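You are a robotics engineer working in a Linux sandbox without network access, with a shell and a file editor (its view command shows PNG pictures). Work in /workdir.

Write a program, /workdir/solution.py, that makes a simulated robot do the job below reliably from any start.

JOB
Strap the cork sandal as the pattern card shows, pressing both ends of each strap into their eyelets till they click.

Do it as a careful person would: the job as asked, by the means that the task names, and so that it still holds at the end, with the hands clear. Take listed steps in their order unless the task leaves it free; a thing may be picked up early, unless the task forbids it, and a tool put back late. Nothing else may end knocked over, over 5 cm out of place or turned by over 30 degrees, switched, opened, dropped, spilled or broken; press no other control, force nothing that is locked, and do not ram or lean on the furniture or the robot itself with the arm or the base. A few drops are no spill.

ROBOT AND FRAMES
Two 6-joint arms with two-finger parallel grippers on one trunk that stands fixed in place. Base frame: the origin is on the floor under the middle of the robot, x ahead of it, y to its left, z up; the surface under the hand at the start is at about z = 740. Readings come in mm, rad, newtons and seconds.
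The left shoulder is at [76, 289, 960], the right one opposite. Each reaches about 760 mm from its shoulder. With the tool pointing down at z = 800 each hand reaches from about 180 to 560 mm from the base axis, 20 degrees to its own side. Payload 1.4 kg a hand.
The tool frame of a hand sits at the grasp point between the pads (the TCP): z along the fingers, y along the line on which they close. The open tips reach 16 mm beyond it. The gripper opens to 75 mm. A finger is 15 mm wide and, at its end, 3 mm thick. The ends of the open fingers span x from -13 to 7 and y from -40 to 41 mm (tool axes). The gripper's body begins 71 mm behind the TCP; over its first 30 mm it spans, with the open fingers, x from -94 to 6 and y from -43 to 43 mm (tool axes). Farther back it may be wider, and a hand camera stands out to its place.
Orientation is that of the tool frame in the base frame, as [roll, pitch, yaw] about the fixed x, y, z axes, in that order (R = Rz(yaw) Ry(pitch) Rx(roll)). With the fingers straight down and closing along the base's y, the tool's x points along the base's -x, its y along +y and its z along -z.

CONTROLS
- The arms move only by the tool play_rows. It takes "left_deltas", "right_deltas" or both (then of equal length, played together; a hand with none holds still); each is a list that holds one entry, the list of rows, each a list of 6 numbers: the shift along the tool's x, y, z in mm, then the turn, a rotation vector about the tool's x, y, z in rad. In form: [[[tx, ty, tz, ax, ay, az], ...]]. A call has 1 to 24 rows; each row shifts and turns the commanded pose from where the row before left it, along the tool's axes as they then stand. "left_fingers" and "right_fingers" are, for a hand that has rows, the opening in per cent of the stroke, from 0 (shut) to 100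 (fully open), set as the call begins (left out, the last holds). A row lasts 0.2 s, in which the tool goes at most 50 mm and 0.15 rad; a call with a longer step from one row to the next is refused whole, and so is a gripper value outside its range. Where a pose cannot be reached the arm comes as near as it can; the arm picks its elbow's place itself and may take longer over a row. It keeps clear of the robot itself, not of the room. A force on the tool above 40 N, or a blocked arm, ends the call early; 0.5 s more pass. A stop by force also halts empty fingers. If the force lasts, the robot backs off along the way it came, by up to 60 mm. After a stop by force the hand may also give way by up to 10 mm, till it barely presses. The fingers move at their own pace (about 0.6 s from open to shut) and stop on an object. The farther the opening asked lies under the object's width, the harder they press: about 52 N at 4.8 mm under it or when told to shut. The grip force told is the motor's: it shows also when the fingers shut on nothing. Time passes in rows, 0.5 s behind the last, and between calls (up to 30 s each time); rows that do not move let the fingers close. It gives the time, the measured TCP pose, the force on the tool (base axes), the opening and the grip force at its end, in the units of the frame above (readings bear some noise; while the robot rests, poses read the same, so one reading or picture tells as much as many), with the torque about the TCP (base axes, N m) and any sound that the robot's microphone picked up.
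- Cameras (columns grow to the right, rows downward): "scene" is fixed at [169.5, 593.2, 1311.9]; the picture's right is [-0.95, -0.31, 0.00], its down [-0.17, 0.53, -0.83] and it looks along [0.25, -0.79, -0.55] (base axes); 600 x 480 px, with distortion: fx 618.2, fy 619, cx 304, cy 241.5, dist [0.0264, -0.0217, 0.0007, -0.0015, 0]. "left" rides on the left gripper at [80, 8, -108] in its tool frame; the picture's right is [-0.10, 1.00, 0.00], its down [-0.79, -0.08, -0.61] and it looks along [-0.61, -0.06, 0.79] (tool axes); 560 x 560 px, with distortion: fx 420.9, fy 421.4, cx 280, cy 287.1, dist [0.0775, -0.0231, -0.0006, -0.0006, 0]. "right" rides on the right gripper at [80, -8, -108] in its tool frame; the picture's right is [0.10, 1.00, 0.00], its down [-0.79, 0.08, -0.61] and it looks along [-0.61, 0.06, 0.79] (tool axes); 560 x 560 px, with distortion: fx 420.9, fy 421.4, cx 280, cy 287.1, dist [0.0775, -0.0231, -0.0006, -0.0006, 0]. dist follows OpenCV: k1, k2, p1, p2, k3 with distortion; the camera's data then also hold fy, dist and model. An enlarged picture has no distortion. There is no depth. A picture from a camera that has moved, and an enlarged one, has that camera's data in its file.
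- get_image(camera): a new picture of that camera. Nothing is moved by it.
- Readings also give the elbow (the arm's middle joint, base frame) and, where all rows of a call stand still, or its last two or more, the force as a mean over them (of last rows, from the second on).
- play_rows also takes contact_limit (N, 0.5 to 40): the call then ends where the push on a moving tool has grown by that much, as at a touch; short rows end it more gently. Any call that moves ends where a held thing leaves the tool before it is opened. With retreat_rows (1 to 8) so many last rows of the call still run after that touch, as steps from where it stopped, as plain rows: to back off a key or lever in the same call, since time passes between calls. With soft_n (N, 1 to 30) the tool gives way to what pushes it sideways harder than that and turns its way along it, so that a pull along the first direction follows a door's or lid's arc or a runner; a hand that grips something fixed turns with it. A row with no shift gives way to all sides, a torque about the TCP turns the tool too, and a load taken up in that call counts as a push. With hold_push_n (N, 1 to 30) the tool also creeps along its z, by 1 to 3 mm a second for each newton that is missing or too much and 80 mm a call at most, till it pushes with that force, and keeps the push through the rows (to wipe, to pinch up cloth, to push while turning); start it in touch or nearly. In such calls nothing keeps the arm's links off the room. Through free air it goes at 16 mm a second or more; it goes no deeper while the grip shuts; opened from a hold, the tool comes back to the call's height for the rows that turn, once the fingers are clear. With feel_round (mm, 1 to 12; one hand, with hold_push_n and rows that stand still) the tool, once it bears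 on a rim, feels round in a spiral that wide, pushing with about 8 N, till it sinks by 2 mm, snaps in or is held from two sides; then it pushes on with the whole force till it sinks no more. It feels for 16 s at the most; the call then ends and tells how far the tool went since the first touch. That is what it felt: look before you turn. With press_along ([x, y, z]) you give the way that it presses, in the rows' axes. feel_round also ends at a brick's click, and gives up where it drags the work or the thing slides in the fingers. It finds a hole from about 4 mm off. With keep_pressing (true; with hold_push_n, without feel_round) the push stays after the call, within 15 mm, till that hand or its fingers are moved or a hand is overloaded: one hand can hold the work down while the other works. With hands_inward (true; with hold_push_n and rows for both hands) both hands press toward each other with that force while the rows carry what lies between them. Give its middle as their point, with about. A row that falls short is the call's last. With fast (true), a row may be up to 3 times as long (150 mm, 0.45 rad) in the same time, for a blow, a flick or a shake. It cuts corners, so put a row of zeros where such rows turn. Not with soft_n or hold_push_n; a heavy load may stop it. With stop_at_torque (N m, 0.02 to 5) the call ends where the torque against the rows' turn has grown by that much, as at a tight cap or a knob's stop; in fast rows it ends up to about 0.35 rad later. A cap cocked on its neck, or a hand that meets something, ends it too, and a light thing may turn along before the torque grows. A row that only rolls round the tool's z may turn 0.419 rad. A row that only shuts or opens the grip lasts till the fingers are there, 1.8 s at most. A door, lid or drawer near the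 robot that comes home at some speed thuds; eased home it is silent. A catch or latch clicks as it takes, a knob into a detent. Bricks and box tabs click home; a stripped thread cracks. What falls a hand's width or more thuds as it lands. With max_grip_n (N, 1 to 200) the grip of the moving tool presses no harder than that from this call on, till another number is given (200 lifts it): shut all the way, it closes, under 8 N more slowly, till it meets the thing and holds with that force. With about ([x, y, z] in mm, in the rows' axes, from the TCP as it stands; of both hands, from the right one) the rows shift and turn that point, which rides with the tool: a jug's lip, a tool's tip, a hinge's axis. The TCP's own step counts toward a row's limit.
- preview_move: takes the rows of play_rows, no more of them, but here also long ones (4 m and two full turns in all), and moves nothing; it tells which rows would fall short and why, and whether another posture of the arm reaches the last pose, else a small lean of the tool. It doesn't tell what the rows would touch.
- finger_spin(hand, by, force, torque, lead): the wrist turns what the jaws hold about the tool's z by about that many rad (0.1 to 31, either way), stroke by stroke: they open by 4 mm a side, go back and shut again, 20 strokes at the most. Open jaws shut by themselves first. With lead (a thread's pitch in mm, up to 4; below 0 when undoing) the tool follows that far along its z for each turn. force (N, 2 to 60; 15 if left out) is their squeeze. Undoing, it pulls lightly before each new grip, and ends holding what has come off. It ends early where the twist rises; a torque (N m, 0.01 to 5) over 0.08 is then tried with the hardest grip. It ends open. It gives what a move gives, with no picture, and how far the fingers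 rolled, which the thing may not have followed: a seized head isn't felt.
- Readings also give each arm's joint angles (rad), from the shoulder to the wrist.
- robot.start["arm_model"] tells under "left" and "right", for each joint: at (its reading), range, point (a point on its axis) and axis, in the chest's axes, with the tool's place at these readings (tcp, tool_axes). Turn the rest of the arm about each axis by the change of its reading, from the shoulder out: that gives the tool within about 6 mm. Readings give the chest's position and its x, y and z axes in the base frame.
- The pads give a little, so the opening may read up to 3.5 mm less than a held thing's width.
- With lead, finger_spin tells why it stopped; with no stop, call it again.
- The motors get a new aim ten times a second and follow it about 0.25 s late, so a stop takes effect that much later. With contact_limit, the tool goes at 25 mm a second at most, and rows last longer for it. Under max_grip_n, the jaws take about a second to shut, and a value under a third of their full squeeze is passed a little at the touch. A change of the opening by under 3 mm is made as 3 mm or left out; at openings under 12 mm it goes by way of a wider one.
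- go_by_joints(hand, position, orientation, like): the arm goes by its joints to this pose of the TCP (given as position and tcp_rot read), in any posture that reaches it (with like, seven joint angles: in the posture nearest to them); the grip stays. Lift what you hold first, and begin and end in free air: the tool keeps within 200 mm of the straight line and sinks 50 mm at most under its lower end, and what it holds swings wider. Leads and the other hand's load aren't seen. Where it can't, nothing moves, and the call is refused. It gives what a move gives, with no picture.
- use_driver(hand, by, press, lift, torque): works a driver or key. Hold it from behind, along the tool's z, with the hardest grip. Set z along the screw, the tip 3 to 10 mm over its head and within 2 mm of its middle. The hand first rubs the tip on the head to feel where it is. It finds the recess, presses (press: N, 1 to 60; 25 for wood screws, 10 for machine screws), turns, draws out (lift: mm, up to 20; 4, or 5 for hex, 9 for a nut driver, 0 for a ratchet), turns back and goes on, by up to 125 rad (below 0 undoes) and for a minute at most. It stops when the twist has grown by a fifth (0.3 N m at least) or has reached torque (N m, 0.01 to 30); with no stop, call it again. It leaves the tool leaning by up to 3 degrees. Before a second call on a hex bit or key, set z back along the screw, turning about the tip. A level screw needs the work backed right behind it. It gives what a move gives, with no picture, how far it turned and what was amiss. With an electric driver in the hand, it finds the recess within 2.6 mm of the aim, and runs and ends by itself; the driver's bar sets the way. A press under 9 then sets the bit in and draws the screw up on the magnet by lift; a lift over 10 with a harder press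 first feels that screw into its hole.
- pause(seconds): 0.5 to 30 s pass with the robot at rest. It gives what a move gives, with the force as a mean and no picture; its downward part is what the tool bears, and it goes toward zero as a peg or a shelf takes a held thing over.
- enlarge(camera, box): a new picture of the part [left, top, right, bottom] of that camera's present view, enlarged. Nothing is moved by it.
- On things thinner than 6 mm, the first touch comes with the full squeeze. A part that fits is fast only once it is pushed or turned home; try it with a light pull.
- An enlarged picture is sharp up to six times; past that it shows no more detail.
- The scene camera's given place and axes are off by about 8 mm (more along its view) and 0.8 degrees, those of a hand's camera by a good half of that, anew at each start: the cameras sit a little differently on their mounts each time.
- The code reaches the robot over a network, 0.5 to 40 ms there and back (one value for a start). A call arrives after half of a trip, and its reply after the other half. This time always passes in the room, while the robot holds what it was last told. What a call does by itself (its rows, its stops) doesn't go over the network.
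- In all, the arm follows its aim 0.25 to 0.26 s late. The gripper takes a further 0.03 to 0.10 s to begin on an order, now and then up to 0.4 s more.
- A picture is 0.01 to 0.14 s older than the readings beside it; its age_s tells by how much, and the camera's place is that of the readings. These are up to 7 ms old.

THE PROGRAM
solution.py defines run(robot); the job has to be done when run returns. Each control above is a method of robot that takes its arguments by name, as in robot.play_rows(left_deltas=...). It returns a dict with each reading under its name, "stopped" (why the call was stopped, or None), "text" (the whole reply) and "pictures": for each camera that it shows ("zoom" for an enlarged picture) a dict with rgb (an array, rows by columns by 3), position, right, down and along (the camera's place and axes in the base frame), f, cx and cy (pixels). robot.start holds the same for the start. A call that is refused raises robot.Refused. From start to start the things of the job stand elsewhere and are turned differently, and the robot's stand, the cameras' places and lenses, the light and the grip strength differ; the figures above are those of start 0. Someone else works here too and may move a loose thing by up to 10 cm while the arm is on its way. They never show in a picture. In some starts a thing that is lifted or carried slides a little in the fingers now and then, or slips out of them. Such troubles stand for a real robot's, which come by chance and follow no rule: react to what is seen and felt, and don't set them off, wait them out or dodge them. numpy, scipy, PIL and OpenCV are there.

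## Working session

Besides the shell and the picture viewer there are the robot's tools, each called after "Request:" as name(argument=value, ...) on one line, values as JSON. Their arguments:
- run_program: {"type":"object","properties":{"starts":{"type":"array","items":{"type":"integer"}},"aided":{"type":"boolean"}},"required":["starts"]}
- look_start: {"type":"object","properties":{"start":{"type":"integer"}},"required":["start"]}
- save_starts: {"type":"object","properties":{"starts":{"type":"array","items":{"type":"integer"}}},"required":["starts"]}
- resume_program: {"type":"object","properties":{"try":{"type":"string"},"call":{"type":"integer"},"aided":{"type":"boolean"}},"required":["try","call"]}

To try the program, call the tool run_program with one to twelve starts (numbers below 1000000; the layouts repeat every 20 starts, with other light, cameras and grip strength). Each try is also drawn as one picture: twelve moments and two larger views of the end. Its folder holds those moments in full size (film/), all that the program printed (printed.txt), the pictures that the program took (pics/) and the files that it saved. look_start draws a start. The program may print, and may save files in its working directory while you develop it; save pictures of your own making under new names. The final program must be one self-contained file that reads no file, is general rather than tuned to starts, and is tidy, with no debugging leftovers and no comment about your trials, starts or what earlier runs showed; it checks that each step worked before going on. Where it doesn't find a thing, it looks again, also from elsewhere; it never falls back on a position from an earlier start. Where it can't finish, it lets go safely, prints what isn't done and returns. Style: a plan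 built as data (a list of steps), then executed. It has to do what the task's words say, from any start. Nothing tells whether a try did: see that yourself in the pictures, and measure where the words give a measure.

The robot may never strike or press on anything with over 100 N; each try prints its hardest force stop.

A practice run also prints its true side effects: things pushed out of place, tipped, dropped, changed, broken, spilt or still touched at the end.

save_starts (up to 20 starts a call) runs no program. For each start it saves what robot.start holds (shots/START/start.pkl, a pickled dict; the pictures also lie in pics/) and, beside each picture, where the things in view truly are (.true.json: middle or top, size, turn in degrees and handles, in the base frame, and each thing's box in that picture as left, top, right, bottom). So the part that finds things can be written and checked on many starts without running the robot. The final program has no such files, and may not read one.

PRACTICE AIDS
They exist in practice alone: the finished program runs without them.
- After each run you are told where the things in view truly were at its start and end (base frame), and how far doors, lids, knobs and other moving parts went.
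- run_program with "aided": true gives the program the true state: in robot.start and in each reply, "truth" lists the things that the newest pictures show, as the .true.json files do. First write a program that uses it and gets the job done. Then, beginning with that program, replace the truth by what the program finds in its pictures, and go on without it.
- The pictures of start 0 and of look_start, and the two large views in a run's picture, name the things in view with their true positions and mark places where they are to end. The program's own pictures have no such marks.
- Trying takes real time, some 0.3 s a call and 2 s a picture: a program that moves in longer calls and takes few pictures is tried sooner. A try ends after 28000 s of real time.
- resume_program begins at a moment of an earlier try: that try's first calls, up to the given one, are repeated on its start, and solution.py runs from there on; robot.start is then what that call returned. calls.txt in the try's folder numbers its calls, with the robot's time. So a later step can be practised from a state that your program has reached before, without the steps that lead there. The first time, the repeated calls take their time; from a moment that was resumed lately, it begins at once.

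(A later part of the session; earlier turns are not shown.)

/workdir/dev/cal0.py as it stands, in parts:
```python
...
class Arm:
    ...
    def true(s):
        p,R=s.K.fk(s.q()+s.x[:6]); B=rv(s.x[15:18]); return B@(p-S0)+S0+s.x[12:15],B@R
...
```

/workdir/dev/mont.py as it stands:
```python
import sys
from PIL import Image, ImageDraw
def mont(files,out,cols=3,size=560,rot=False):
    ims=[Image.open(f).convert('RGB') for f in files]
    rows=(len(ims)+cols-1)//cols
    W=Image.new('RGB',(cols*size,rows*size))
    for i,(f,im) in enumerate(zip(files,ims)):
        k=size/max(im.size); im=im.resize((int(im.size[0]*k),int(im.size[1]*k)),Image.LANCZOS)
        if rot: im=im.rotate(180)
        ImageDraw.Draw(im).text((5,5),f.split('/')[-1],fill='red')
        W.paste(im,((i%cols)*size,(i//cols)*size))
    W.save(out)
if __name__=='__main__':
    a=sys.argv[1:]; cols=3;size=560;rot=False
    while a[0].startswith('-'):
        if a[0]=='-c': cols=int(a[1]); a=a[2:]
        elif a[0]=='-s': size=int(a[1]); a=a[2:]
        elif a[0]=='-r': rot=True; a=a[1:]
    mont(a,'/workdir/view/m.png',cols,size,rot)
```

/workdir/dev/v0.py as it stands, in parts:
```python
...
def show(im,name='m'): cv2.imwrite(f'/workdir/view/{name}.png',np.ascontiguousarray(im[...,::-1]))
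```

```bash
cd /workdir && grep -v "^r err" runs/012_start0/printed.txt | cut -c1-300 && python3 dev/mont.py -s 330 -c 5 runs/012_start0/pics/*zoom.png
```

```text
   true err [ 0.5  0.4 -1.4] [ 0.   0.3 -0. ]
   true err [-0.7 -0.6 -0.6] [-0.1  0.1 -0.1]
   true err [-1.   0.3 -0.2] [-0.1  0.1 -0.1]
[-1.02832906  0.30800629  1.62999264]
   true err [-1.1 -0.  -0.6] [-0.1 -0.   0.2]
   true err [-1.3 -0.9 -1.4] [-0.1 -0.1 -0.2]
[('r', [295.0, -32.0, 767.0], -103.0, 39), ('r', [367.0, -104.0, 791.0], -168.0, 1)]
   true err [ 0.2  0.4 -0.4] [ 0.  -0.   0.1]
[('r', [296.0, -32.0, 759.0], -102.0, 36), ('r', [365.0, -102.0, 787.0], -168.0, 1)]
   true err [-0.1  0.4  0.1] [ 0.1 -0.1  0. ]
[('r', [295.0, -32.0, 759.0], -102.0, 36), ('r', [364.0, -102.0, 788.0], -168.0, 1)]
[-0.4  0.1 -0.9]
[('r', [295.0, -32.0, 759.0], -101.0, 36), ('r', [364.0, -102.0, 787.0], -168.0, 1)]
[-0.2  0.2 -2.7]
[('r', [293.0, -32.0, 759.0], -101.0, 37), ('r', [364.0, -102.0, 785.0], -168.0, 1)]
[ 0.4 -0.  -3.3]
[('r', [293.0, -32.0, 759.0], -102.0, 38), ('r', [365.0, -103.0, 785.0], -168.0, 1)]
0 4.0 [-0.8  0.1 -0.7] [ 0.  -0.2 -0. ] [ 0.28 -1.3   2.9 ] [-0.05, -0.14, 0.02] []
1 5.5 [-0.6 -0.6 -1.8] [-0.2 -0.  -0.1] [ 1.98 -0.15  3.07] [-0.02, -0.01, -0.02] []
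[('r', [293.0, -32.0, 759.0], -102.0, 39), ('r', [365.0, -103.0, 783.0], -168.0, 1)]
2 7.0 [-0.4 -1.4 -3.5] [-0.5 -0.  -0.2] [0.79 0.17 5.47] [-0.03, -0.01, -0.06] []
3 8.5 [-0.2 -1.8 -5.3] [-0.6  0.  -0.3] [-1.45  0.73  8.02] [0.02, 0.0, -0.04] []
[('r', [291.0, -32.0, 759.0], -101.0, 39), ('r', [365.0, -103.0, 781.0], -168.0, 1)]
4 10.0 [-0.7 -2.  -6.1] [-0.4  0.3 -0.1] [0.39 0.67 9.39] [-0.02, 0.06, -0.06] []
5 11.5 [-0.9 -2.3 -6.4] [-0.4  0.1 -0. ] [2.68 0.87 7.42] [0.02, -0.01, -0.01] []
[('r', [291.0, -31.0, 759.0], -101.0, 40), ('r', [364.0, -103.0, 780.0], -168.0, 1)]
6 13.0 [-0.8 -2.  -7.1] [-0.5 -0.1  0. ] [ 1.02 -0.28 10.39] [0.09, -0.03, 0.0] []
7 14.5 [-0.7 -2.3 -8.5] [-0.5 -0.   0.1] [-0.37  0.12 13.04] [0.03, 0.02, 0.01] []
[('r', [290.0, -31.0, 759.0], -101.0, 41), ('r', [365.0, -103.0, 779.0], -168.0, 0)]
8 16.0 [ -0.9  -3.3 -12. ] [-1.4 -0.1 -0.1] [0.8  2.71 8.95] [0.31, -0.12, 0.05] ['heard: snap']
9 17.5 [ -0.8  -3.9 -12.9] [-0.9 -0.2 -0.2] [ 1.39  2.5  12.81] [0.14, -0.01, 0.0] []
[('r', [286.0, -31.0, 758.0], -102.0, 44), ('r', [364.0, -103.0, 775.0], -168.0, 1)]
10 19.0 [ -0.9  -4.2 -13.5] [-0.8  0.  -0. ] [-1.08  2.31 17.05] [0.08, -0.08, -0.03] []
11 20.5 [ -1.2  -4.2 -14. ] [-0.3  0.3 -0.1] [-0.6   1.33 20.71] [-0.05, -0.04, -0.03] []
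[('r', [286.0, -31.0, 758.0], -102.0, 44), ('r', [364.0, -103.0, 775.0], -168.0, 0)]
12 22.0 [ -2.7  -4.2 -14.8] [-0.2  0.5 -0. ] [ 0.04  0.85 21.26] [0.0, -0.01, -0.03] []
13 23.5 [ -3.1  -4.2 -15.1] [-0.1  0.5 -0. ] [-0.23  0.88 22.72] [-0.07, 0.0, -0.04] []
[('r', [286.0, -31.0, 758.0], -102.0, 44), ('r', [364.0, -103.0, 775.0], -168.0, 0)]
14 25.0 [ -3.5  -4.1 -15.3] [-0.3  0.5  0. ] [-0.45  0.33 24.23] [-0.06, 0.02, -0.1] []
15 26.5 [ -3.9  -4.6 -15.6] [-0.1  0.6  0.2] [ 1.19  0.71 24.68] [-0.07, 0.01, -0.04] []
[('r', [286.0, -31.0, 758.0], -102.0, 44), ('r', [364.0, -103.0, 775.0], -168.0, 0)]
16 28 [ -4.   -4.7 -15.9] [-0.1 -0.1 -0.1] [-0.07  0.34 24.3 ] [0.14, 0.03, 0.03] []
17 28 [ -4.7  -4.6 -16.9] [-0.2  0.2  0.1] [-0.39  0.29 26.6 ] [0.11, -0.04, 0.02] []
[('r', [286.0, -31.0, 758.0], -102.0, 44), ('r', [364.0, -103.0, 775.0], -168.0, 1)]
18 28 [ -4.9  -4.7 -17.1] [-0.2  0.1 -0. ] [ 2.04  0.46 26.6 ] [0.12, 0.04, 0.05] []
[('r', [287.0, -31.0, 758.0], -102.0, 44), ('r', [364.0, -103.0, 775.0], -168.0, 1)]
   true err [-0.2  0.6 -1.6] [ 0.5  0.3 -0.3]
[('r', [286.0, -31.0, 758.0], -102.0, 44), ('r', [364.0, -103.0, 775.0], -168.0, 1)]
```

View /workdir/view/m.png

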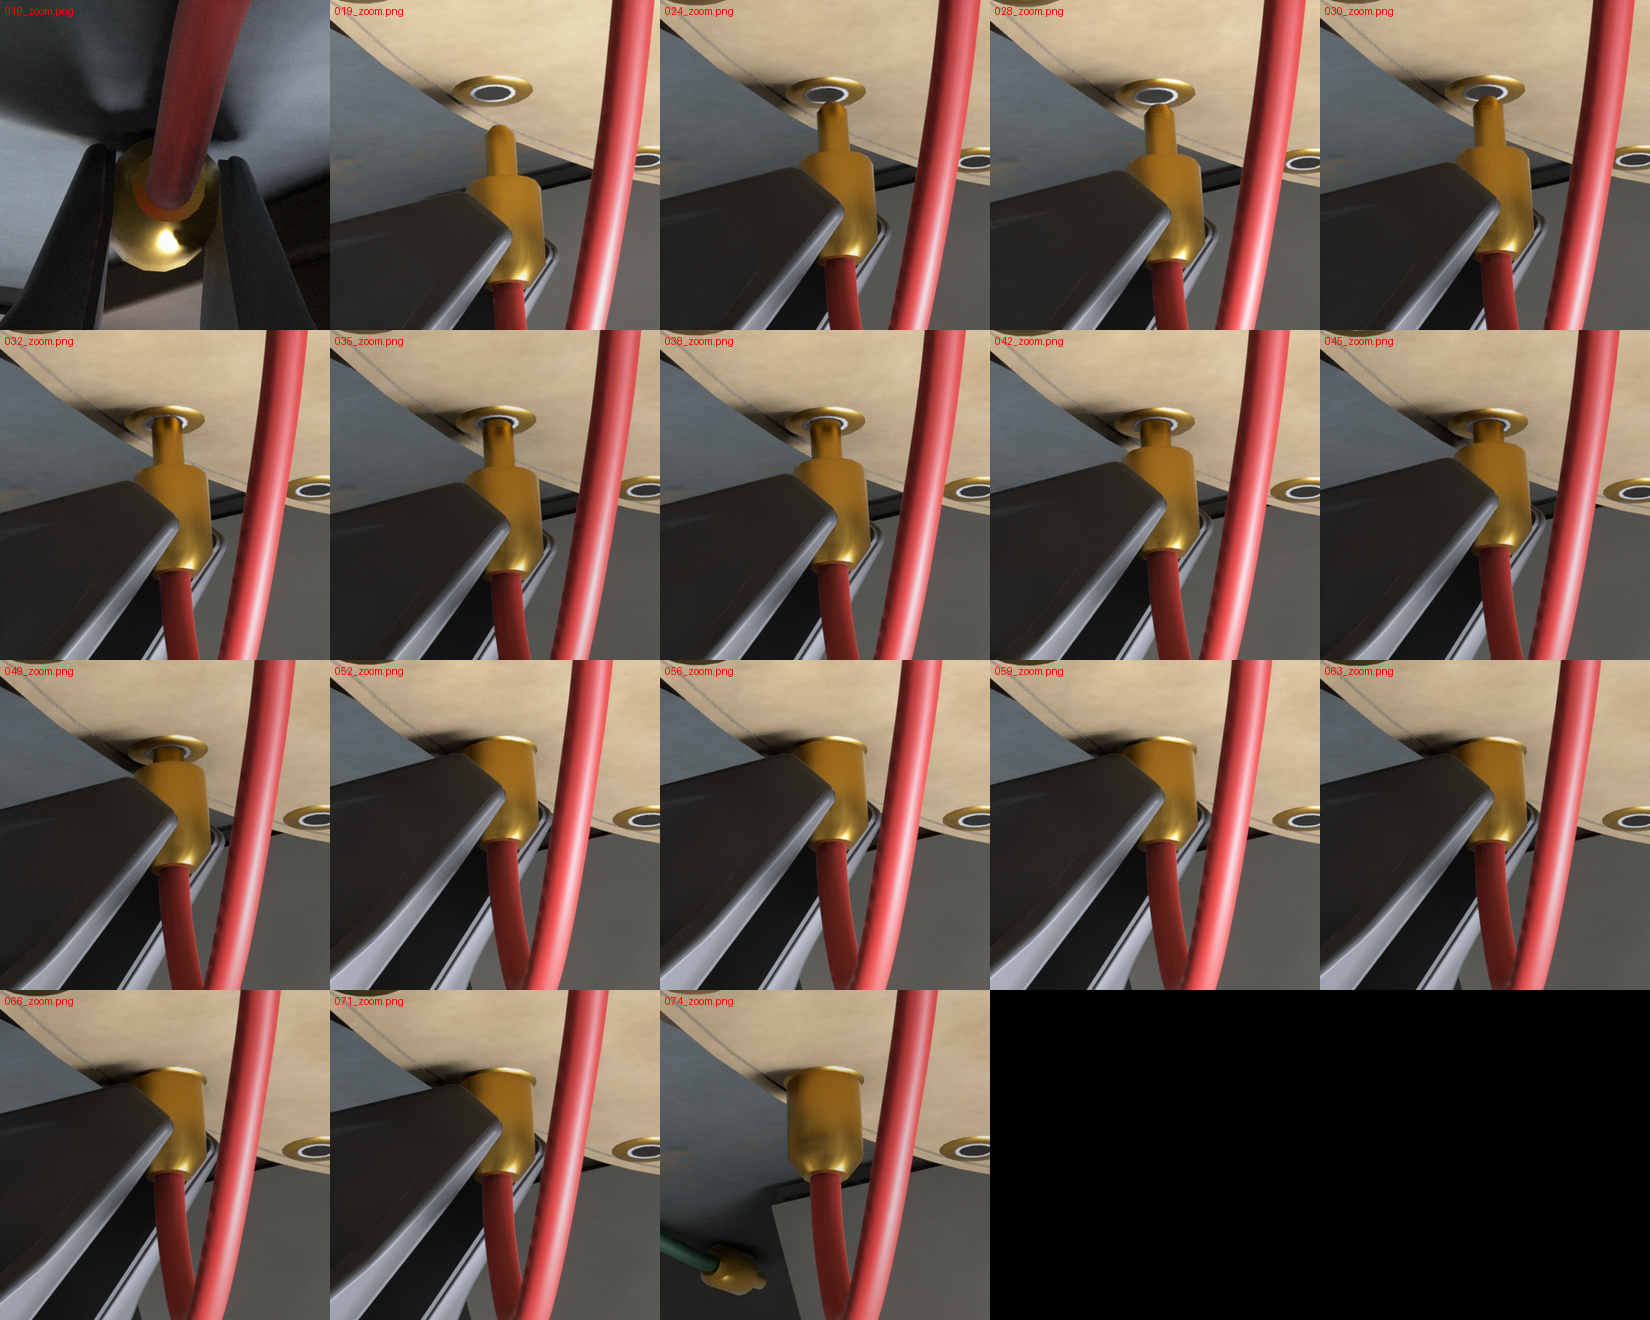

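```bash
cd /workdir && ls shots/1/pics && python3 dev/mont.py -s 400 -c 5 $(for i in $(seq 0 19); do ls shots/$i/pics/*right.png; done)
```

```text
000_left.json
000_left.png
000_left.true.json
000_right.json
000_right.png
000_right.true.json
000_scene.json
000_scene.png
000_scene.true.json
```

View /workdir/view/m.png

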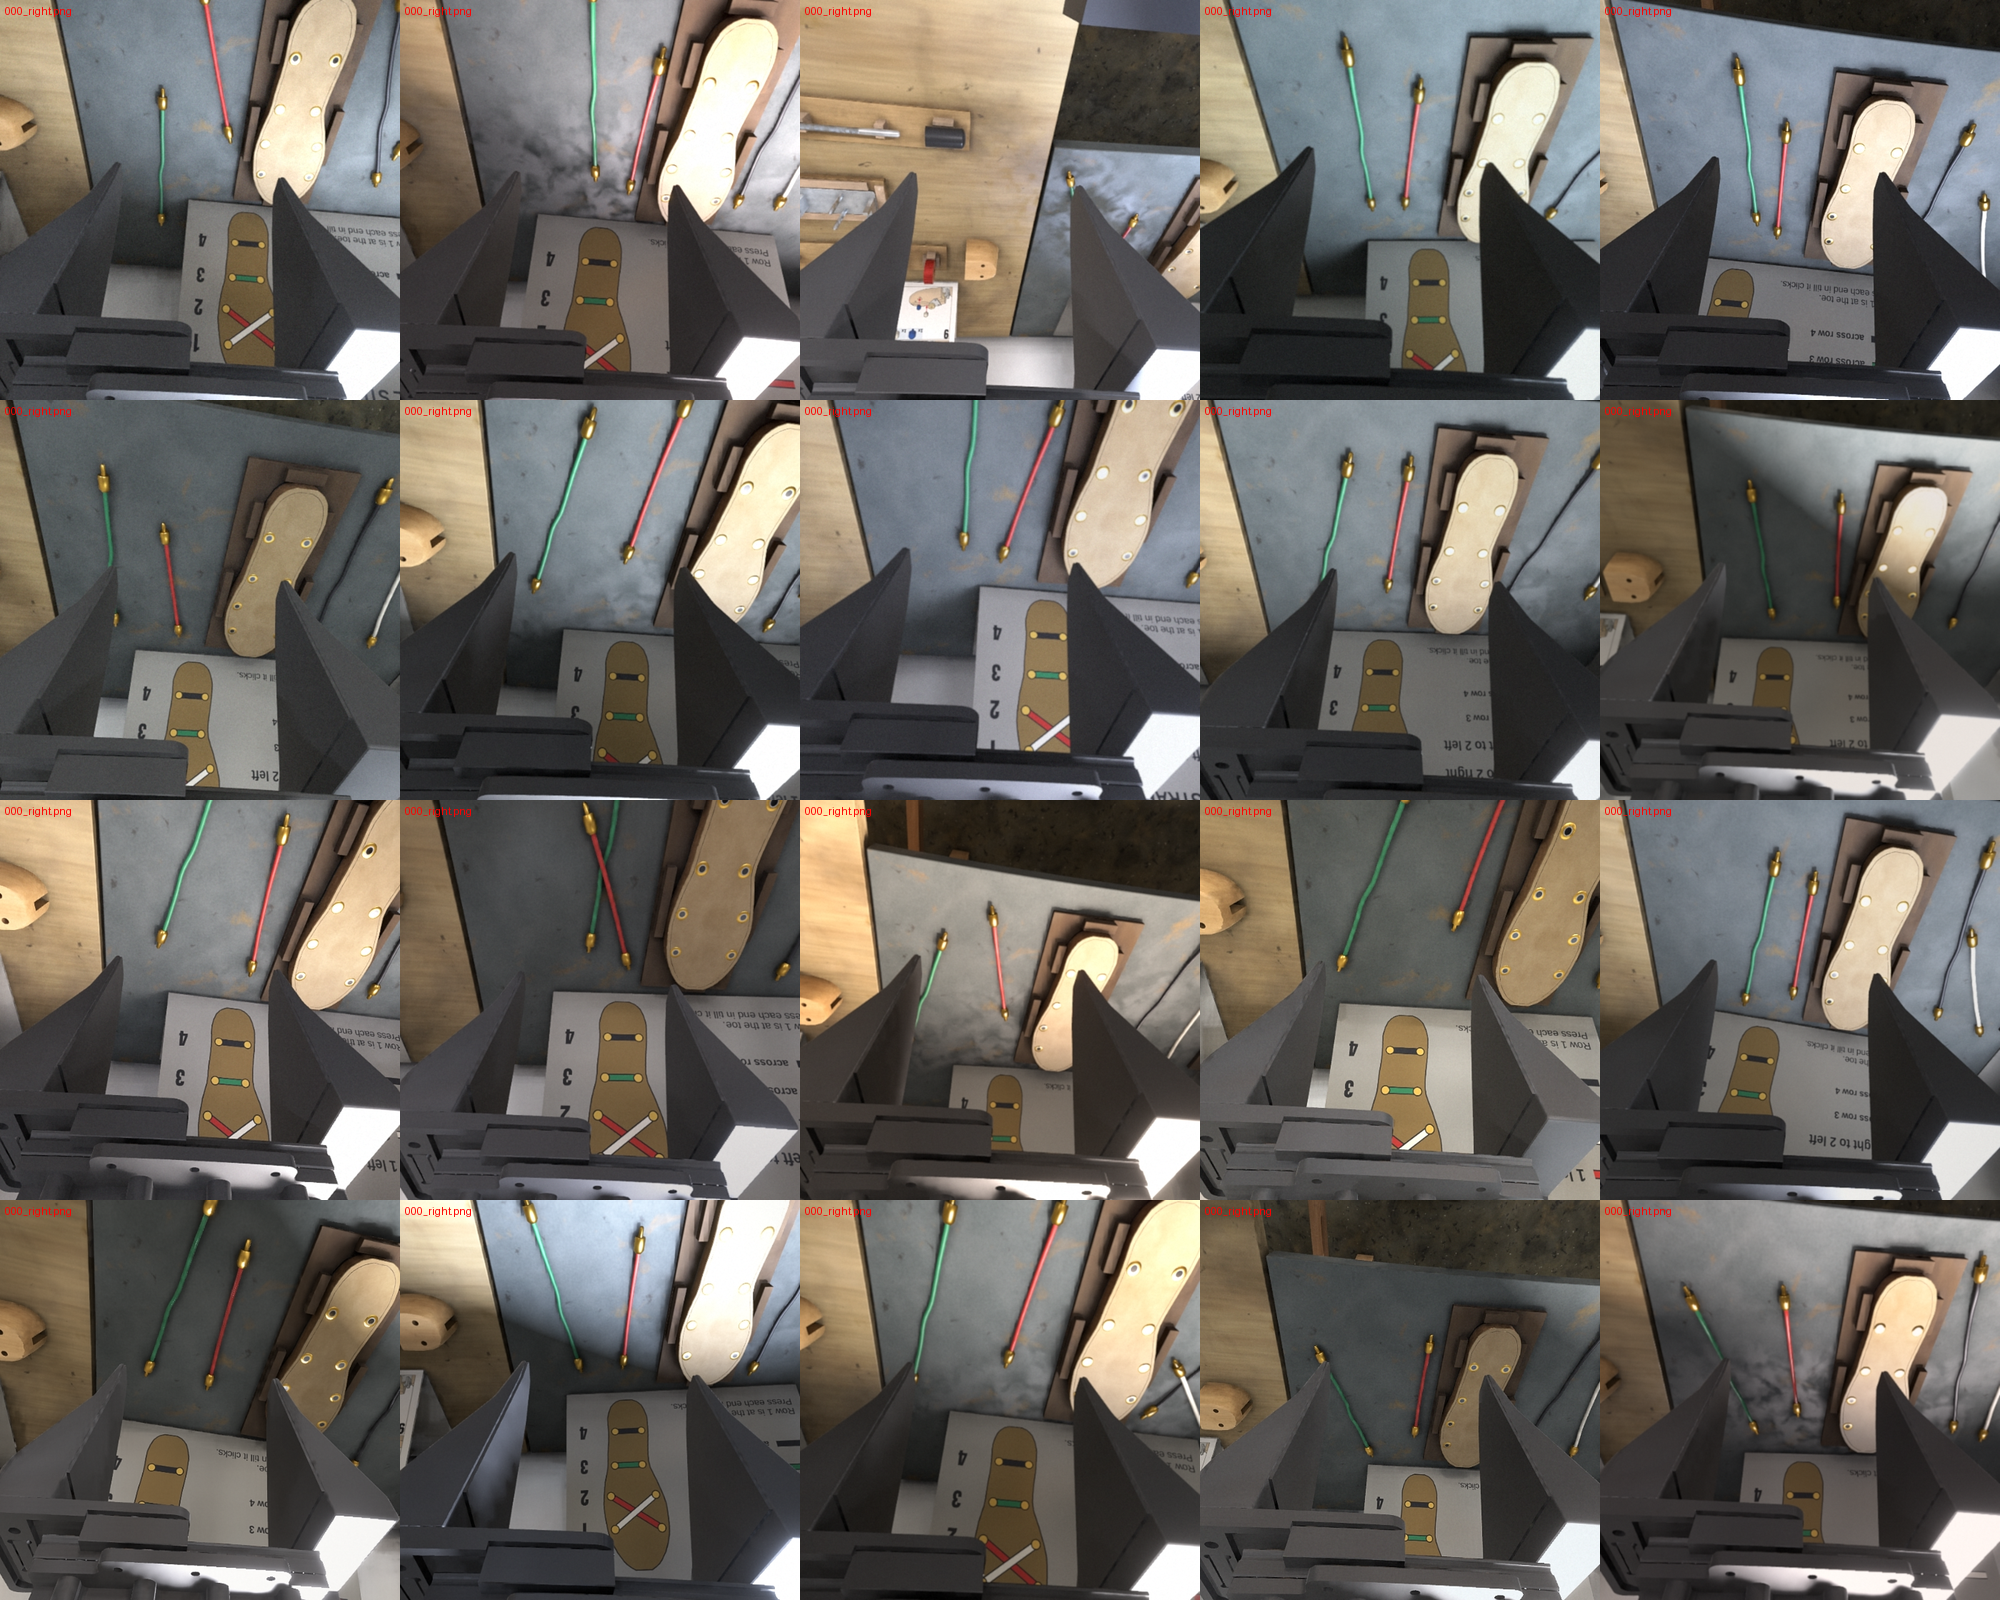

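```bash
cd /workdir && cat dev/v0.py dev/t3.py dev/t6.py; cat shots/1/pics/000_right.true.json | head -50
```

```text
import sys; sys.path.insert(0,'/workdir/dev')
from lib0 import *
import cv2
def cam_of(pic):
    R=np.array([pic['right'],pic['down'],pic['along']],float).T; U,_,V=np.linalg.svd(R)
    return np.array(pic['position'],float),U@V
def project(pic,pose,P):
    d=(np.asarray(P,float)-pose[0])@pose[1]; x=d[...,0]/d[...,2]; y=d[...,1]/d[...,2]
    if 'dist' in pic:
        k1,k2,p1,p2,k3=pic['dist']; r=np.minimum(x*x+y*y,1.5); g=1+r*(k1+r*(k2+r*k3))
        x,y=x*g+2*p1*x*y+p2*(r+2*x*x),y*g+p1*(r+2*y*y)+2*p2*x*y
    return np.stack([pic['cx']+pic['f']*x,pic['cy']+pic.get('fy',pic['f'])*y],-1)
def rectify(pic,pose,c,z,hx,hy,res):
    X,Y=np.meshgrid(np.arange(-hx,hx+1e-6,res)+c[0],np.arange(hy,-hy-1e-6,-res)+c[1])
    uv=project(pic,pose,np.stack([X,Y,np.full_like(X,z)],-1)).astype(np.float32)
    return cv2.remap(pic['rgb'],uv[...,0],uv[...,1],cv2.INTER_CUBIC)
def views(run):
    L=pickle.load(open(run+'/log.pkl','rb')); out=[]; last=L[0][2]
    for n,k,o in L[1:]:
        if 'left_position' in o: last=o
        if n=='get_image': out.append((k['camera'],o['pictures'][k['camera']],last))
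    return L[0][2],out
def show(im,name='m'): cv2.imwrite(f'/workdir/view/{name}.png',np.ascontiguousarray(im[...,::-1]))
from v0 import *
from scipy.optimize import least_squares
from scipy.ndimage import map_coordinates, gaussian_filter1d
st,V=views('runs/005_start5')
# initial outline from two rectified views
im=rectify(V[20][1],cam_of(V[20][1]),[435,-19],771,160,75,0.4)
O0=np.array([(912,215),(912,190),(925,162),(950,144),(990,135),(1050,139),(1110,146),(1170,149),(1200,143),(1260,120),(1320,103),(1380,101),(1430,108),(1480,130),(1515,155),(1531,178),(1532,210),(1520,235),(1490,268),(1440,303),(1380,324),(1320,329),(1260,320),(1200,305),(1160,299),(1100,296),(1040,297),(990,297),(950,287),(925,268),(912,240)],float)
E0=np.array([(1410,130),(1408,294),(1297,136),(1297,301),(1185,174),(1185,280),(1049,163),(1048,270)],float)
f=lambda P:(P-[1222,215])*[0.3968,-0.3968]
O0=f(O0);E0=f(E0)
def resample(O,n):
    C=np.vstack([O,O[:1]]); s=np.r_[0,np.cumsum(np.linalg.norm(np.diff(C,axis=0),axis=1))]; t=np.linspace(0,s[-1],n,endpoint=False)
    return np.c_[np.interp(t,s,C[:,0]),np.interp(t,s,C[:,1])]
def normals(O):
    T=np.roll(O,-1,0)-np.roll(O,1,0); T/=np.linalg.norm(T,axis=1)[:,None]; N=np.c_[-T[:,1],T[:,0]]
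    return N*np.sign(np.sum(N*O))
def chan(rgb): a=rgb.astype(np.float32); return a[...,0]-0.5*a[...,2]
def P3(O,S,z=0): return np.c_[O+S[:2],np.full(len(O),S[2]+z)]
def move(pose,x,c): R=rv(x[3:6]); return R@(pose[0]-c)+c+x[:3],R@pose[1]
def coarse(pic,pose,S,O):
    g=chan(rectify(pic,pose,S,S[2],185,105,1.0)); valid=(rectify(dict(pic,rgb=np.ones((560,560),np.float32)),pose,S,S[2],185,105,1.0)>0.99).astype(np.uint8)
    g=cv2.GaussianBlur(g,(0,0),1.5); gx=cv2.Sobel(g,cv2.CV_32F,1,0)/8; gy=-cv2.Sobel(g,cv2.CV_32F,0,1)/8
    m=cv2.erode(valid,np.ones((7,7),np.uint8))/(np.hypot(gx,gy)+3); gx*=m; gy*=m; N=normals(O); best=(-1,)
    for a in np.radians(np.arange(-10,10.1,1.5)):
      for kx in (0.92,0.96,1,1.04,1.08):
        for ky in (0.88,0.94,1,1.06,1.12):
          A=rv([0,0,a])[:2,:2]@np.diag([kx,ky]); Q=O@A.T; n=N@A.T; sc=np.zeros((81,81),np.float32)
          for q,nn in zip(np.rint(Q[::2]).astype(int),n[::2]):
              r,c=105-q[1]-40,185+q[0]-40
              if r<0 or c<0 or r+81>211 or c+81>371: continue
              sc-=nn[0]*gx[r:r+81,c:c+81]+nn[1]*gy[r:r+81,c:c+81]
          i=np.unravel_index(sc.argmax(),sc.shape)
          if sc[i]>best[0]: best=(sc[i],Q+[i[1]-40,40-i[0]])
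    uv=project(pic,pose,P3(best[1],S))
    x=least_squares(lambda x:np.r_[(project(pic,move(pose,x,S),P3(O,S))-uv).ravel(),x[:3]/3,x[3:]*100],np.zeros(6)).x
    return move(pose,x,S)
def edges(pic,g,pose,S,O,w):
    u=project(pic,pose,P3(O,S)); T=np.roll(u,-1,0)-np.roll(u,1,0); T/=np.linalg.norm(T,axis=1)[:,None]; n=np.c_[-T[:,1],T[:,0]]
    n*=np.sign(np.sum(n*(project(pic,pose,P3(O+normals(O),S))-u),1))[:,None]
    t=np.arange(-w-2,w+2.01,0.25); prof=0
    for k in(-1,0,1):
        q=u[:,None]+n[:,None]*t[None,:,None]+k*T[:,None]; prof=prof+map_coordinates(g,[q[...,1],q[...,0]],order=3,prefilter=False,cval=np.nan)/3
    d=-gaussian_filter1d(prof,2,axis=1,order=1)[:,8:-8]*4; ok=np.isfinite(d).all(1); d=np.nan_to_num(d); i=np.clip(d.argmax(1),1,d.shape[1]-2); r=np.arange(len(d))
    a,b,c=d[r,i-1],d[r,i],d[r,i+1]; off=t[8:-8][i]+0.25*np.clip((a-c)/(2*(a-2*b+c)-1e-9),-1,1)
    return u+n*off[:,None],n,ok&(b>5)&(np.abs(off)<w-.3)
def fine(pic,pose0,pose,S,O,ws=(10,6,3,2)):
    g=chan(pic['rgb'])
    for w in ws:
        u,n,ok=edges(pic,g,pose,S,O,w)
        fn=lambda x:np.sum((project(pic,move(pose,x,S),P3(O,S))-u)*n,1)[ok]
        x=least_squares(fn,np.zeros(6),loss='cauchy',f_scale=w/6,x_scale=[1,1,1,.005,.005,.005]).x; r=fn(x); pose=move(pose,x,S)
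    return pose,(u,n,ok),np.mean(np.abs(r)<0.7)*ok.mean()
def eyes(pic,pose,S,E):
    out=[]
    for e in E:
        g=rectify(pic,pose,e+S[:2],S[2],8,8,0.1).astype(np.float32).sum(2); Y,X=np.mgrid[-45:46,-45:46]*0.1; r=np.hypot(X,Y)
        T=(np.exp(-((r-3.1)/0.5)**2)/1.5-np.clip((2.6-r)/.4,0,1)*(r>1.2)).astype(np.float32); T*=(r<4.4)
        sc=cv2.matchTemplate(g,T,cv2.TM_CCOEFF_NORMED,mask=((r<3.6)&(r>1.2)).astype(np.float32)); sc=np.nan_to_num(sc,posinf=0,neginf=0); i=np.unravel_index(sc.argmax(),sc.shape)
        p=e+np.array([i[1]-35,35-i[0]])*0.1; out.append(np.r_[project(pic,pose,P3(p[None],S))[0],sc[i]])
    return np.array(out)
if __name__=='__main__':
    O=resample(O0,150); E=E0; D=[]
    for run,S in(('runs/005_start0',[335,-69,772.]),('runs/005_start5',[435,-19,772.])):
        st,V=views(run); S=np.array(S)
        for h,pic,rd in V:
            p0=cam_of(pic); p=coarse(pic,p0,S,O); p,m,q=fine(pic,p0,p,S,O)
            D.append(dict(run=run,h=h,pic=pic,rd=rd,S=S,p0=p0,p=p,m=m,q=q))
    print(np.round([d['q'] for d in D],2))
    for it in range(4):
        N=normals(O); offs=[]
        for d in D:
            if d['q']<0.3: continue
            u,n,ok=d['m']; a=project(d['pic'],d['p'],P3(O,d['S'])); b=project(d['pic'],d['p'],P3(O+N,d['S']))
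            k=np.sum((b-a)*n,1); o=np.sum((u-a)*n,1)/k; o[~ok|(k<1)]=np.nan; offs.append(o)
        O=O+N*np.nan_to_num(np.nanmedian(offs,0))[:,None]
        for d in D: d['p'],d['m'],d['q']=fine(d['pic'],d['p0'],d['p'],d['S'],O,(4,2))
    print(np.round([d['q'] for d in D],2)); print(O.min(0),O.max(0))
    for d in D: d['e']=eyes(d['pic'],d['p'],d['S'],E)
    pickle.dump((O,E,D),open('dev/ba.pkl','wb'))
from t3 import *
O,E,D=pickle.load(open('dev/ba2.pkl','rb'))
out={}
for run in('runs/005_start0',):
  st,V=views(run)
  for h in('left','right'):
    K=Kin(st,h); ds=[d for d in D if d['run']==run and d['h']==h]
    def res(x):
        o=[]
        for d in ds:
            t,T=np.array(d['rd'][h+'_position']),rpy(d['rd'][h+'_tcp_rot']); q=np.array(d['rd'][h+'_joint angles'])[J]
            p,R=K.fk(q+x[:6]); c=T.T@(d['p0'][0]-t)+x[6:9]; C=rv(x[9:12])@T.T@d['p0'][1]; pc,Rc=p+R@c,R@C
            pc=rv(x[15:18])@(pc-d['S'])+d['S']+x[12:15]; Rc=rv(x[15:18])@Rc
            o.append(np.r_[d['p'][0]+d['p'][1][:,2]*150-pc-Rc[:,2]*150,2*np.degrees(logR(d['p'][1]@Rc.T))])
        return np.ravel(o)
    sig=np.r_[[.05]*6,[5]*3,[.01]*3,[5]*3,[.02]*3]
    x=least_squares(lambda x:np.r_[res(x)*2,x/sig],np.zeros(18),x_scale=sig).x; out[h]=np.round(x,5).tolist(); print(h,np.round(x[6:9],1),np.std(res(x)))
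open('dev/cal0.py','w').write('CAL=%r\n'%out)
{"time_s": 0.0, "things": [{"name": "red strap", "centre": [385.0, -41.0, 744.0], "corners": [[319.0, -37.0, 746.0], [451.0, -43.0, 746.0], [451.0, -43.0, 746.0], [319.0, -37.0, 746.0]], "top_z": 746.0, "box": [322, 106, 363, 252]}, {"name": "red strap end", "centre": [306.0, -37.0, 746.0], "size": [12.0, 12.0, 26.0], "yaw": -93.0, "tilt": 90, "foot_top_z": [739.0, 753.0], "box": [354, 64, 375, 106]}, {"name": "red strap end", "centre": [464.0, -44.0, 746.0], "size": [12.0, 12.0, 26.0], "yaw": -92.0, "tilt": 90, "foot_top_z": [739.0, 753.0], "box": [315, 249, 330, 274]}, {"name": "white strap", "centre": [387.0, 170.0, 744.0], "corners": [[312.0, 173.0, 746.0], [462.0, 168.0, 746.0], [462.0, 168.0, 746.0], [312.0, 173.0, 746.0]], "top_z": 746.0, "box": [535, 215, 569, 276]}, {"name": "white strap end", "centre": [299.0, 173.0, 746.0], "size": [12.0, 12.0, 26.0], "yaw": -92.0, "tilt": 90, "foot_top_z": [739.0, 753.0]}, {"name": "white strap end", "centre": [475.0, 168.0, 746.0], "size": [12.0, 12.0, 26.0], "yaw": -92.0, "tilt": 90, "foot_top_z": [739.0, 753.0], "box": [522, 272, 543, 295]}, {"name": "green strap", "centre": [348.0, -102.0, 744.0], "corners": [[263.0, -109.0, 746.0], [263.0, -109.0, 746.0], [433.0, -93.0, 746.0], [433.0, -93.0, 746.0]], "top_z": 746.0, "box": [265, 3, 276, 232]}, {"name": "green strap end", "centre": [251.0, -110.0, 746.0], "size": [12.0, 12.0, 26.0], "yaw": -85.0, "tilt": 90, "foot_top_z": [739.0, 753.0], "box": [261, -2, 278, 3]}, {"name": "green strap end", "centre": [446.0, -92.0, 746.0], "size": [12.0, 12.0, 26.0], "yaw": -85.0, "tilt": 90, "foot_top_z": [739.0, 753.0], "box": [267, 230, 280, 255]}, {"name": "black strap", "centre": [366.0, 111.0, 743.0], "corners": [[269.0, 112.0, 746.0],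 [269.0, 112.0, 746.0], [464.0, 110.0, 746.0], [464.0, 110.0, 746.0]], "top_z": 746.0, "box": [476, 82, 572, 273]}, {"name": "black strap end", "centre": [256.0, 113.0, 746.0], "size": [12.0, 12.0, 26.0], "yaw": -91.0, "tilt": 90, "foot_top_z": [739.0, 753.0]}, {"name": "black strap end", "centre": [477.0, 110.0, 746.0], "size": [12.0, 12.0, 26.0], "yaw": -91.0, "tilt": 90, "foot_top_z": [739.0, 753.0], "box": [466, 270, 483, 293]}, {"name": "cork sandal sole", "centre": [385.0, 31.0, 760.0], "size": [246.0, 90.0, 24.0], "yaw": 0.0, "tilt": 0, "foot_top_z": [748.0, 772.0], "box": [357, 18, 531, 311]}, {"name": "heel tip", "centre": [296.0, 314.0, 762.0], "size": [35.0, 35.0, 20.0], "yaw": 180.0, "tilt": 0, "foot_top_z": [752.0, 772.0]}, {"name": "heel plate", "centre": [374.0, 314.0, 759.0], "size": [35.0, 36.0, 3.0], "yaw": 180.0, "tilt": 0, "foot_top_z": [758.0, 761.0]}, {"name": "block heel", "centre": [449.0, 314.0, 764.0], "size": [56.0, 56.0, 32.0], "yaw": 180.0, "tilt": 0, "foot_top_z": [748.0, 780.0]}]}
```

```bash
cd /workdir && cat > dev/t10.py <<'EOF'
import sys,json,glob; sys.path.insert(0,'dev')
from lib0 import *
LAY={}
for s in range(20):
    T={}
    for f in glob.glob(f'shots/{s}/pics/*.true.json'):
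        for t in json.load(open(f))['things']: T[(t['name'],tuple(t['centre']))]=t
    LAY[s]=list(T.values())
pickle.dump(LAY,open('dev/lay.pkl','wb'))
for s,T in LAY.items():
    so=[t for t in T if t['name']=='cork sandal sole']; S=np.array(so[0]['centre']) if so else None
    line=f'{s:2d} {S[:2]}'
    for c in('red','green','white','black'):
        E=sorted([t for t in T if t['name']==c+' strap end'],key=lambda t:t['centre'][0])
        if E: e=E[-1]; d=np.array(e['centre'])-S; line+=f" | {c[0]} {d[0]:4.0f} {d[1]:4.0f} h{(e['yaw']+90+90)%180-90:4.0f} n{len(E)}"
    cd=[t for t in T if t['name']=='pattern card']
    if cd: line+=f" card {np.array(cd[0]['centre'])-S} {cd[0]['yaw']} {cd[0].get('size')}"
    print(line)
print(set(t['name'] for T in LAY.values() for t in T))
for t in LAY[5]:
    if 'strap' not in t['name']: print(t)
EOF
python3 dev/t10.py
```

```text
 0 [335. -69.] | r   31  -78 h  17 n2 | g  187 -171 h  -2 n2 | w   43  151 h  -8 n2 | b   87  141 h  17 n2
 1 [385.  31.] | r   79  -75 h  -2 n2 | g   61 -123 h   5 n2 | w   90  137 h  -2 n2 | b   92   79 h  -1 n2Traceback (most recent call last):
  File "/workdir/dev/t10.py", line 12, in <module>
    line=f'{s:2d} {S[:2]}'
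                   ~^^^^
TypeError: 'NoneType' object is not subscriptable
```

```bash
cd /workdir && sed -i "s/if so else None/if so else np.array([485,-119,760.] if s in (2,12) else [385,-69,760.])/" dev/t10.py && python3 dev/t10.py
```

```text
 0 [335. -69.] | r   31  -78 h  17 n2 | g  187 -171 h  -2 n2 | w   43  151 h  -8 n2 | b   87  141 h  17 n2
 1 [385.  31.] | r   79  -75 h  -2 n2 | g   61 -123 h   5 n2 | w   90  137 h  -2 n2 | b   92   79 h  -1 n2
 2 [ 485. -119.] | r  103 -130 h  -3 n2 | g   55 -170 h  22 n2 | w   79  212 h   1 n2 | b  105  138 h   0 n2
 3 [ 435. -119.] | r   71 -112 h  -3 n2 | g   74 -159 h   5 n2 | w   98  207 h  15 n2 | b   90   99 h -13 n2
 4 [435. -69.] | r   92 -103 h   0 n2 | g   70 -135 h   7 n2 | w  156  237 h  26 n2 | b  133   96 h  -1 n2
 5 [435. -19.] | r  110 -103 h  12 n2 | g  100 -195 h   1 n2 | w   91  190 h  11 n2 | b   97  102 h   3 n2
 6 [385. -69.] | r   29 -117 h  -8 n2 | g   90 -229 h -15 n2 | w   50  121 h -11 n2 | b  114  102 h  -2 n2
 7 [335.  31.] | r   98 -109 h -13 n2 | g   83 -159 h  -4 n1 | w  115  206 h  25 n2 | b  120  150 h   2 n2
 8 [ 435. -119.] | r   61  -95 h  -4 n2 | g   96 -196 h -14 n2 | w   51  198 h  -5 n2 | b   91   75 h -12 n2
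 9 [435.  31.] | r   68  -72 h   8 n2 | g   98 -175 h  10 n2 | w   59  217 h  13 n2 | b  101  134 h   3 n2
10 [335. -69.] | r   87  -86 h   5 n2 | g   63 -207 h -13 n2 | w  115  167 h  -9 n2 | b  100   92 h   2 n2
11 [335. -69.] | r  102  -82 h  20 n2 | g   80 -130 h  -7 n2 | w  104  213 h  31 n2 | b  106  120 h  -7 n2 card [224.   6. 100.] -88.0 [360.0, 148.0, 241.0]
12 [ 485. -119.] | r   32  -91 h  15 n2 | g  112 -239 h -14 n2 | w  104  205 h   0 n2 | b   87  121 h  -7 n2
13 [335. -69.] | r   29  -95 h  -9 n2 | g   98 -229 h -19 n2 | w   84  191 h  12 n2 | b   90  108 h   9 n2
14 [385. -69.] | r   87  -81 h  -1 n2 | g  110 -150 h  -8 n2 | w  114  223 h  32 n2 | b   91  144 h  12 n2
15 [385.  31.] | r   58 -125 h  -1 n2 | g   55 -207 h -12 n2 | w   88  229 h   9 n2 | b  162  134 h   4 n2
16 [385. -69.] | r   99 -113 h  -3 n2 | g  105 -177 h  13 n2 | w  104  215 h  26 n2 | b  114   82 h  -8 n2
17 [385. -69.] | r   52 -121 h  -9 n2 | g   98 -237 h -13 n2 | w  170  202 h  40 n2 | b  110   81 h -27 n2
18 [435.  31.] | r   73  -81 h  -1 n2 | g  126 -153 h  22 n2 | w   95  192 h   8 n2 | b   92  107 h  -9 n2
19 [ 435. -119.] | r   70 -101 h  10 n2 | g  109 -162 h  20 n2 | w   98  182 h   7 n2 | b   85  133 h  15 n2
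{'unsoled court shoe', 'heel plate', 'black strap end', 'green strap end', 'white strap end', 'red strap', 'spindle rest', 'cork filler', 'heel tip', 'pattern card', 'sole rest', 'red strap end', 'heel block', 'parts board', 'leather sole', 'rubber tread', 'green strap', 'block heel', 'stretcher handle', 'cork sandal sole', 'black strap', 'white strap'}
{'name': 'heel tip', 'centre': [346.0, 264.0, 762.0], 'size': [35.0, 35.0, 20.0], 'yaw': 180.0, 'tilt': 0, 'foot_top_z': [752.0, 772.0], 'box': [443, 92, 502, 151]}
{'name': 'cork sandal sole', 'centre': [435.0, -19.0, 760.0], 'size': [246.0, 90.0, 24.0], 'yaw': 0.0, 'tilt': 0, 'foot_top_z': [748.0, 772.0], 'box': [31, 105, 197, 357]}
{'name': 'heel plate', 'centre': [424.0, 264.0, 759.0], 'size': [35.0, 36.0, 3.0], 'yaw': 180.0, 'tilt': 0, 'foot_top_z': [758.0, 761.0], 'box': [426, 193, 474, 234]}
{'name': 'block heel', 'centre': [499.0, 264.0, 764.0], 'size': [56.0, 56.0, 32.0], 'yaw': 180.0, 'tilt': 0, 'foot_top_z': [748.0, 780.0], 'box': [405, 251, 467, 306]}
```

```bash
cd /workdir && mkdir -p dev/src && cat > dev/t11.py <<'EOF'
import sys; sys.path.insert(0,'dev')
from v0 import *
O,E,D=pickle.load(open('dev/ba2.pkl','rb'))
for eps in(.1,.15,.2):
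    P=cv2.approxPolyDP((O[:,None]*10).astype(np.float32),eps*10,True)[:,0]/10; print(eps,len(P))
P=cv2.approxPolyDP((O[:,None]*10).astype(np.float32),1.5,True)[:,0]/10
print(np.round(P.astype(float),1).tolist()); print(E)
im=np.full((600,1600,3),255,np.uint8)
for p in O: cv2.circle(im,(int(800+6*p[0]),int(300-6*p[1])),2,(0,0,0),-1)
for p in P: cv2.circle(im,(int(800+6*p[0]),int(300-6*p[1])),5,(255,0,0),1)
for p in E: cv2.circle(im,(int(800+6*p[0]),int(300-6*p[1])),38,(255,0,0),1)
show(im)
d=D[3]; print({k:v for k,v in d['pic'].items() if k!='rgb'})
L=pickle.load(open('runs/012_start0/log.pkl','rb'))
for n,k,o in L:
    if n=='enlarge': print(k,{k:v for k,v in o['pictures']['zoom'].items() if k!='rgb'},[k for k in o]); break
print(L[0][2].keys())
EOF
python3 dev/t11.py
```

```text
0.1 77
0.15 67
0.2 58
[[-123.0, -7.7], [-123.0, 7.7], [-122.2, 11.3], [-120.6, 14.8], [-118.5, 18.0], [-116.2, 20.6], [-113.5, 23.0], [-110.2, 25.0], [-103.6, 27.6], [-92.6, 30.4], [-88.9, 30.6], [-73.6, 30.2], [-66.0, 29.6], [-31.6, 26.1], [-23.9, 25.8], [-20.0, 25.9], [-12.4, 27.2], [9.3, 35.2], [27.5, 41.3], [38.7, 43.9], [42.5, 44.3], [50.1, 44.6], [57.8, 44.6], [69.3, 44.2], [76.8, 43.2], [80.6, 42.3], [87.8, 40.0], [98.4, 35.4], [108.0, 29.3], [110.9, 26.7], [113.4, 23.9], [117.5, 17.9], [118.6, 13.7], [122.5, 12.5], [123.0, 1.0], [119.3, -1.2], [119.1, -5.5], [117.7, -9.1], [113.6, -15.9], [111.1, -18.8], [108.2, -21.7], [102.0, -26.5], [98.8, -28.7], [88.5, -34.3], [77.9, -38.8], [70.3, -40.7], [62.8, -42.0], [51.6, -43.5], [40.2, -44.6], [36.4, -44.5], [28.7, -44.0], [9.6, -41.4], [-12.8, -36.4], [-20.4, -35.5], [-31.8, -34.9], [-62.4, -32.2], [-70.1, -32.1], [-89.3, -32.4], [-93.0, -32.1], [-100.5, -30.4], [-104.2, -29.3], [-111.2, -26.4], [-114.3, -24.2], [-117.1, -21.5], [-119.4, -18.5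], [-121.2, -15.1], [-122.7, -11.5]]
[[ 70.89565171  33.62661652]
 [ 70.72759412 -30.36828343]
 [ 27.05657659  30.66912967]
 [ 27.11796083 -33.57833667]
 [-16.5047822   15.76910273]
 [-16.45291577 -25.33947135]
 [-69.77971915  19.62677024]
 [-69.7256552  -21.72577671]]
{'position': array([433.3,  80.9, 913.9]), 'right': array([ 0.8351, -0.5487,  0.0391]), 'down': array([-0.2902, -0.3791,  0.8786]), 'along': array([-0.4674, -0.7451, -0.4759]), 'f': 420.9, 'cx': 280.0, 'cy': 287.1, 'fy': 421.4, 'dist': array([ 0.0775, -0.0231, -0.0006, -0.0006,  0.    ]), 'model': 'radial', 'age_s': 0.046}
{'camera': 'right', 'box': [231, 192, 331, 292]} {'position': array([ 230. , -197.5,  777.5]), 'right': array([-0.39  ,  0.9175, -0.0786]), 'down': array([0.0745, 0.1165, 0.9904]), 'along': array([ 0.9178,  0.3804, -0.1137]), 'f': 2359.3, 'cx': 274.1, 'cy': 531.3, 'age_s': 0.034} ['stopped', 'text', '5.61 times; it has an f, cx and cy of its own', 'truth', 'pictures']
dict_keys(['stopped', 'text', 't', 'left_position', 'left_tcp_rot', 'left_force', 'left_torque', 'left_grip_width', 'left_gripper_force', 'left_joint angles', 'left_elbow', 'right_position', 'right_tcp_rot', 'right_force', 'right_torque', 'right_grip_width', 'right_gripper_force', 'right_joint angles', 'right_elbow', 'chest position', 'chest axes', 'truth', 'pictures', 'arm_model'])
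```

View /workdir/view/m.png

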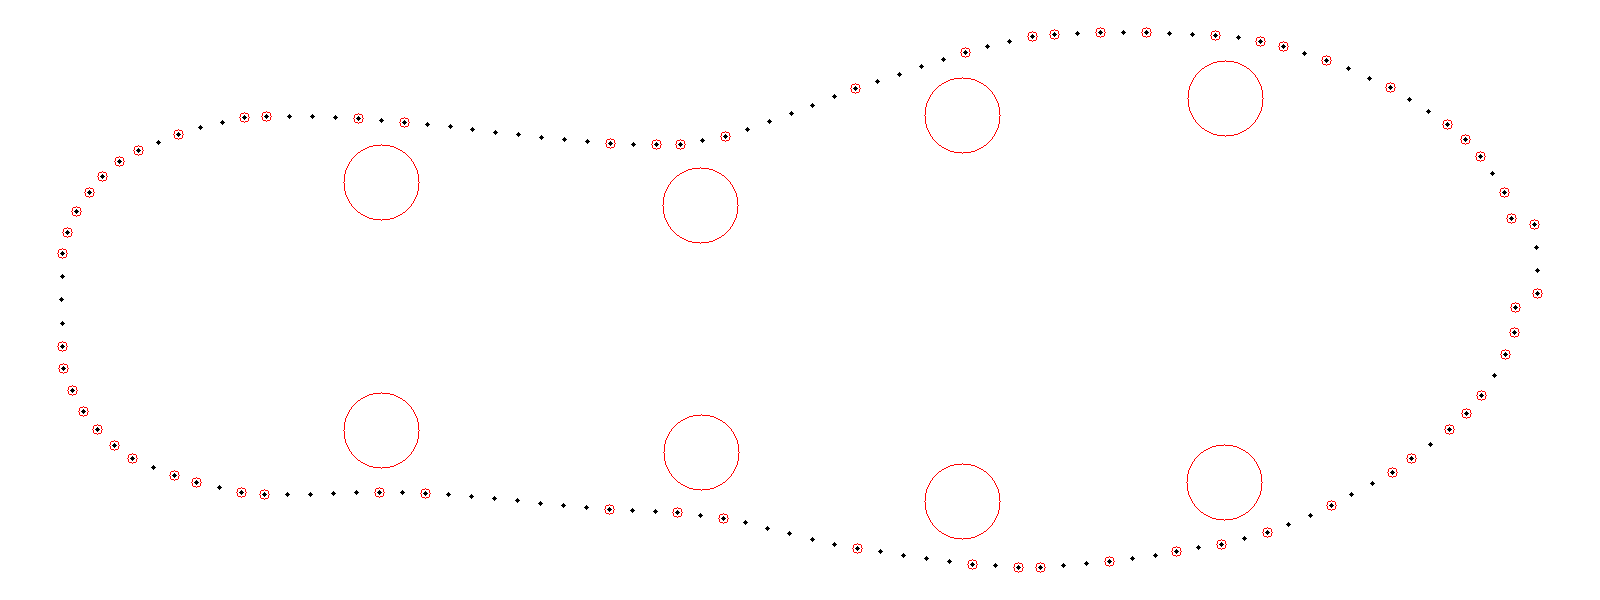

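```bash
cd /workdir && cat > dev/t11.py <<'EOF'
import sys; sys.path.insert(0,'dev')
from v0 import *
from scipy.interpolate import CubicSpline
O,E,D=pickle.load(open('dev/ba2.pkl','rb'))
O=O.copy(); O[O[:,0]>120,0]=119.25
k=246/242.25; O=(O+[1.875,0])*k; E=(E+[1.875,0])*k; print(np.round(E,2))
n=20; th=np.linspace(0,np.pi,n+1); xs=-123*np.cos(th); mid=np.interp(O[:,0],[-123,0,123],[0,-3,6])
out=[]
for sg in(1,-1):
    P=O[(sg*(O[:,1]-mid)>0)&(np.abs(O[:,0])<122.4)]; P=P[np.argsort(P[:,0])]; t=np.arccos(-P[:,0]/123)
    ends={1:(8.6,13.2),-1:(-9.6,-3.2)}[sg]
    from scipy.optimize import least_squares
    def res(y):
        tt=np.linspace(0,np.pi,600); C=np.c_[-123*np.cos(tt),CubicSpline(th,y)(tt)]
        from scipy.spatial import cKDTree
        i=np.clip(cKDTree(C).query(P)[1],1,598); T=C[i+1]-C[i-1]; T/=np.linalg.norm(T,axis=1)[:,None]
        return np.r_[(P-C[i])[:,0]*T[:,1]-(P-C[i])[:,1]*T[:,0],.3*(y[0]-ends[0]),.3*(y[-1]-ends[1]),0.02*np.diff(y,2)]
    y=least_squares(res,np.interp(th,t,P[:,1])).x; print(np.round(y,1).tolist(),np.std(res(y)),np.abs(res(y)).max())
EOF
python3 dev/t11.py
```

```text
[[ 73.9   34.15]
 [ 73.73 -30.84]
 [ 29.38  31.14]
 [ 29.44 -34.1 ]
 [-14.86  16.01]
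 [-14.8  -25.73]
 [-68.96  19.93]
 [-68.9  -22.06]]
[8.6, 13.1, 20.1, 25.5, 29.2, 31.1, 30.6, 29.1, 27.2, 26.3, 31.4, 38.4, 43.9, 45.3, 44.8, 42.0, 37.0, 31.1, 24.5, 17.0, 12.8] 0.09954626604225451 0.322965307540929
[-9.6, -14.7, -22.0, -27.4, -31.1, -33.0, -32.6, -33.0, -34.9, -36.0, -39.5, -43.2, -45.2, -44.0, -41.5, -37.1, -30.7, -23.8, -16.4, -8.9, -3.2] 0.08757555622019002 0.2634377301811538
```

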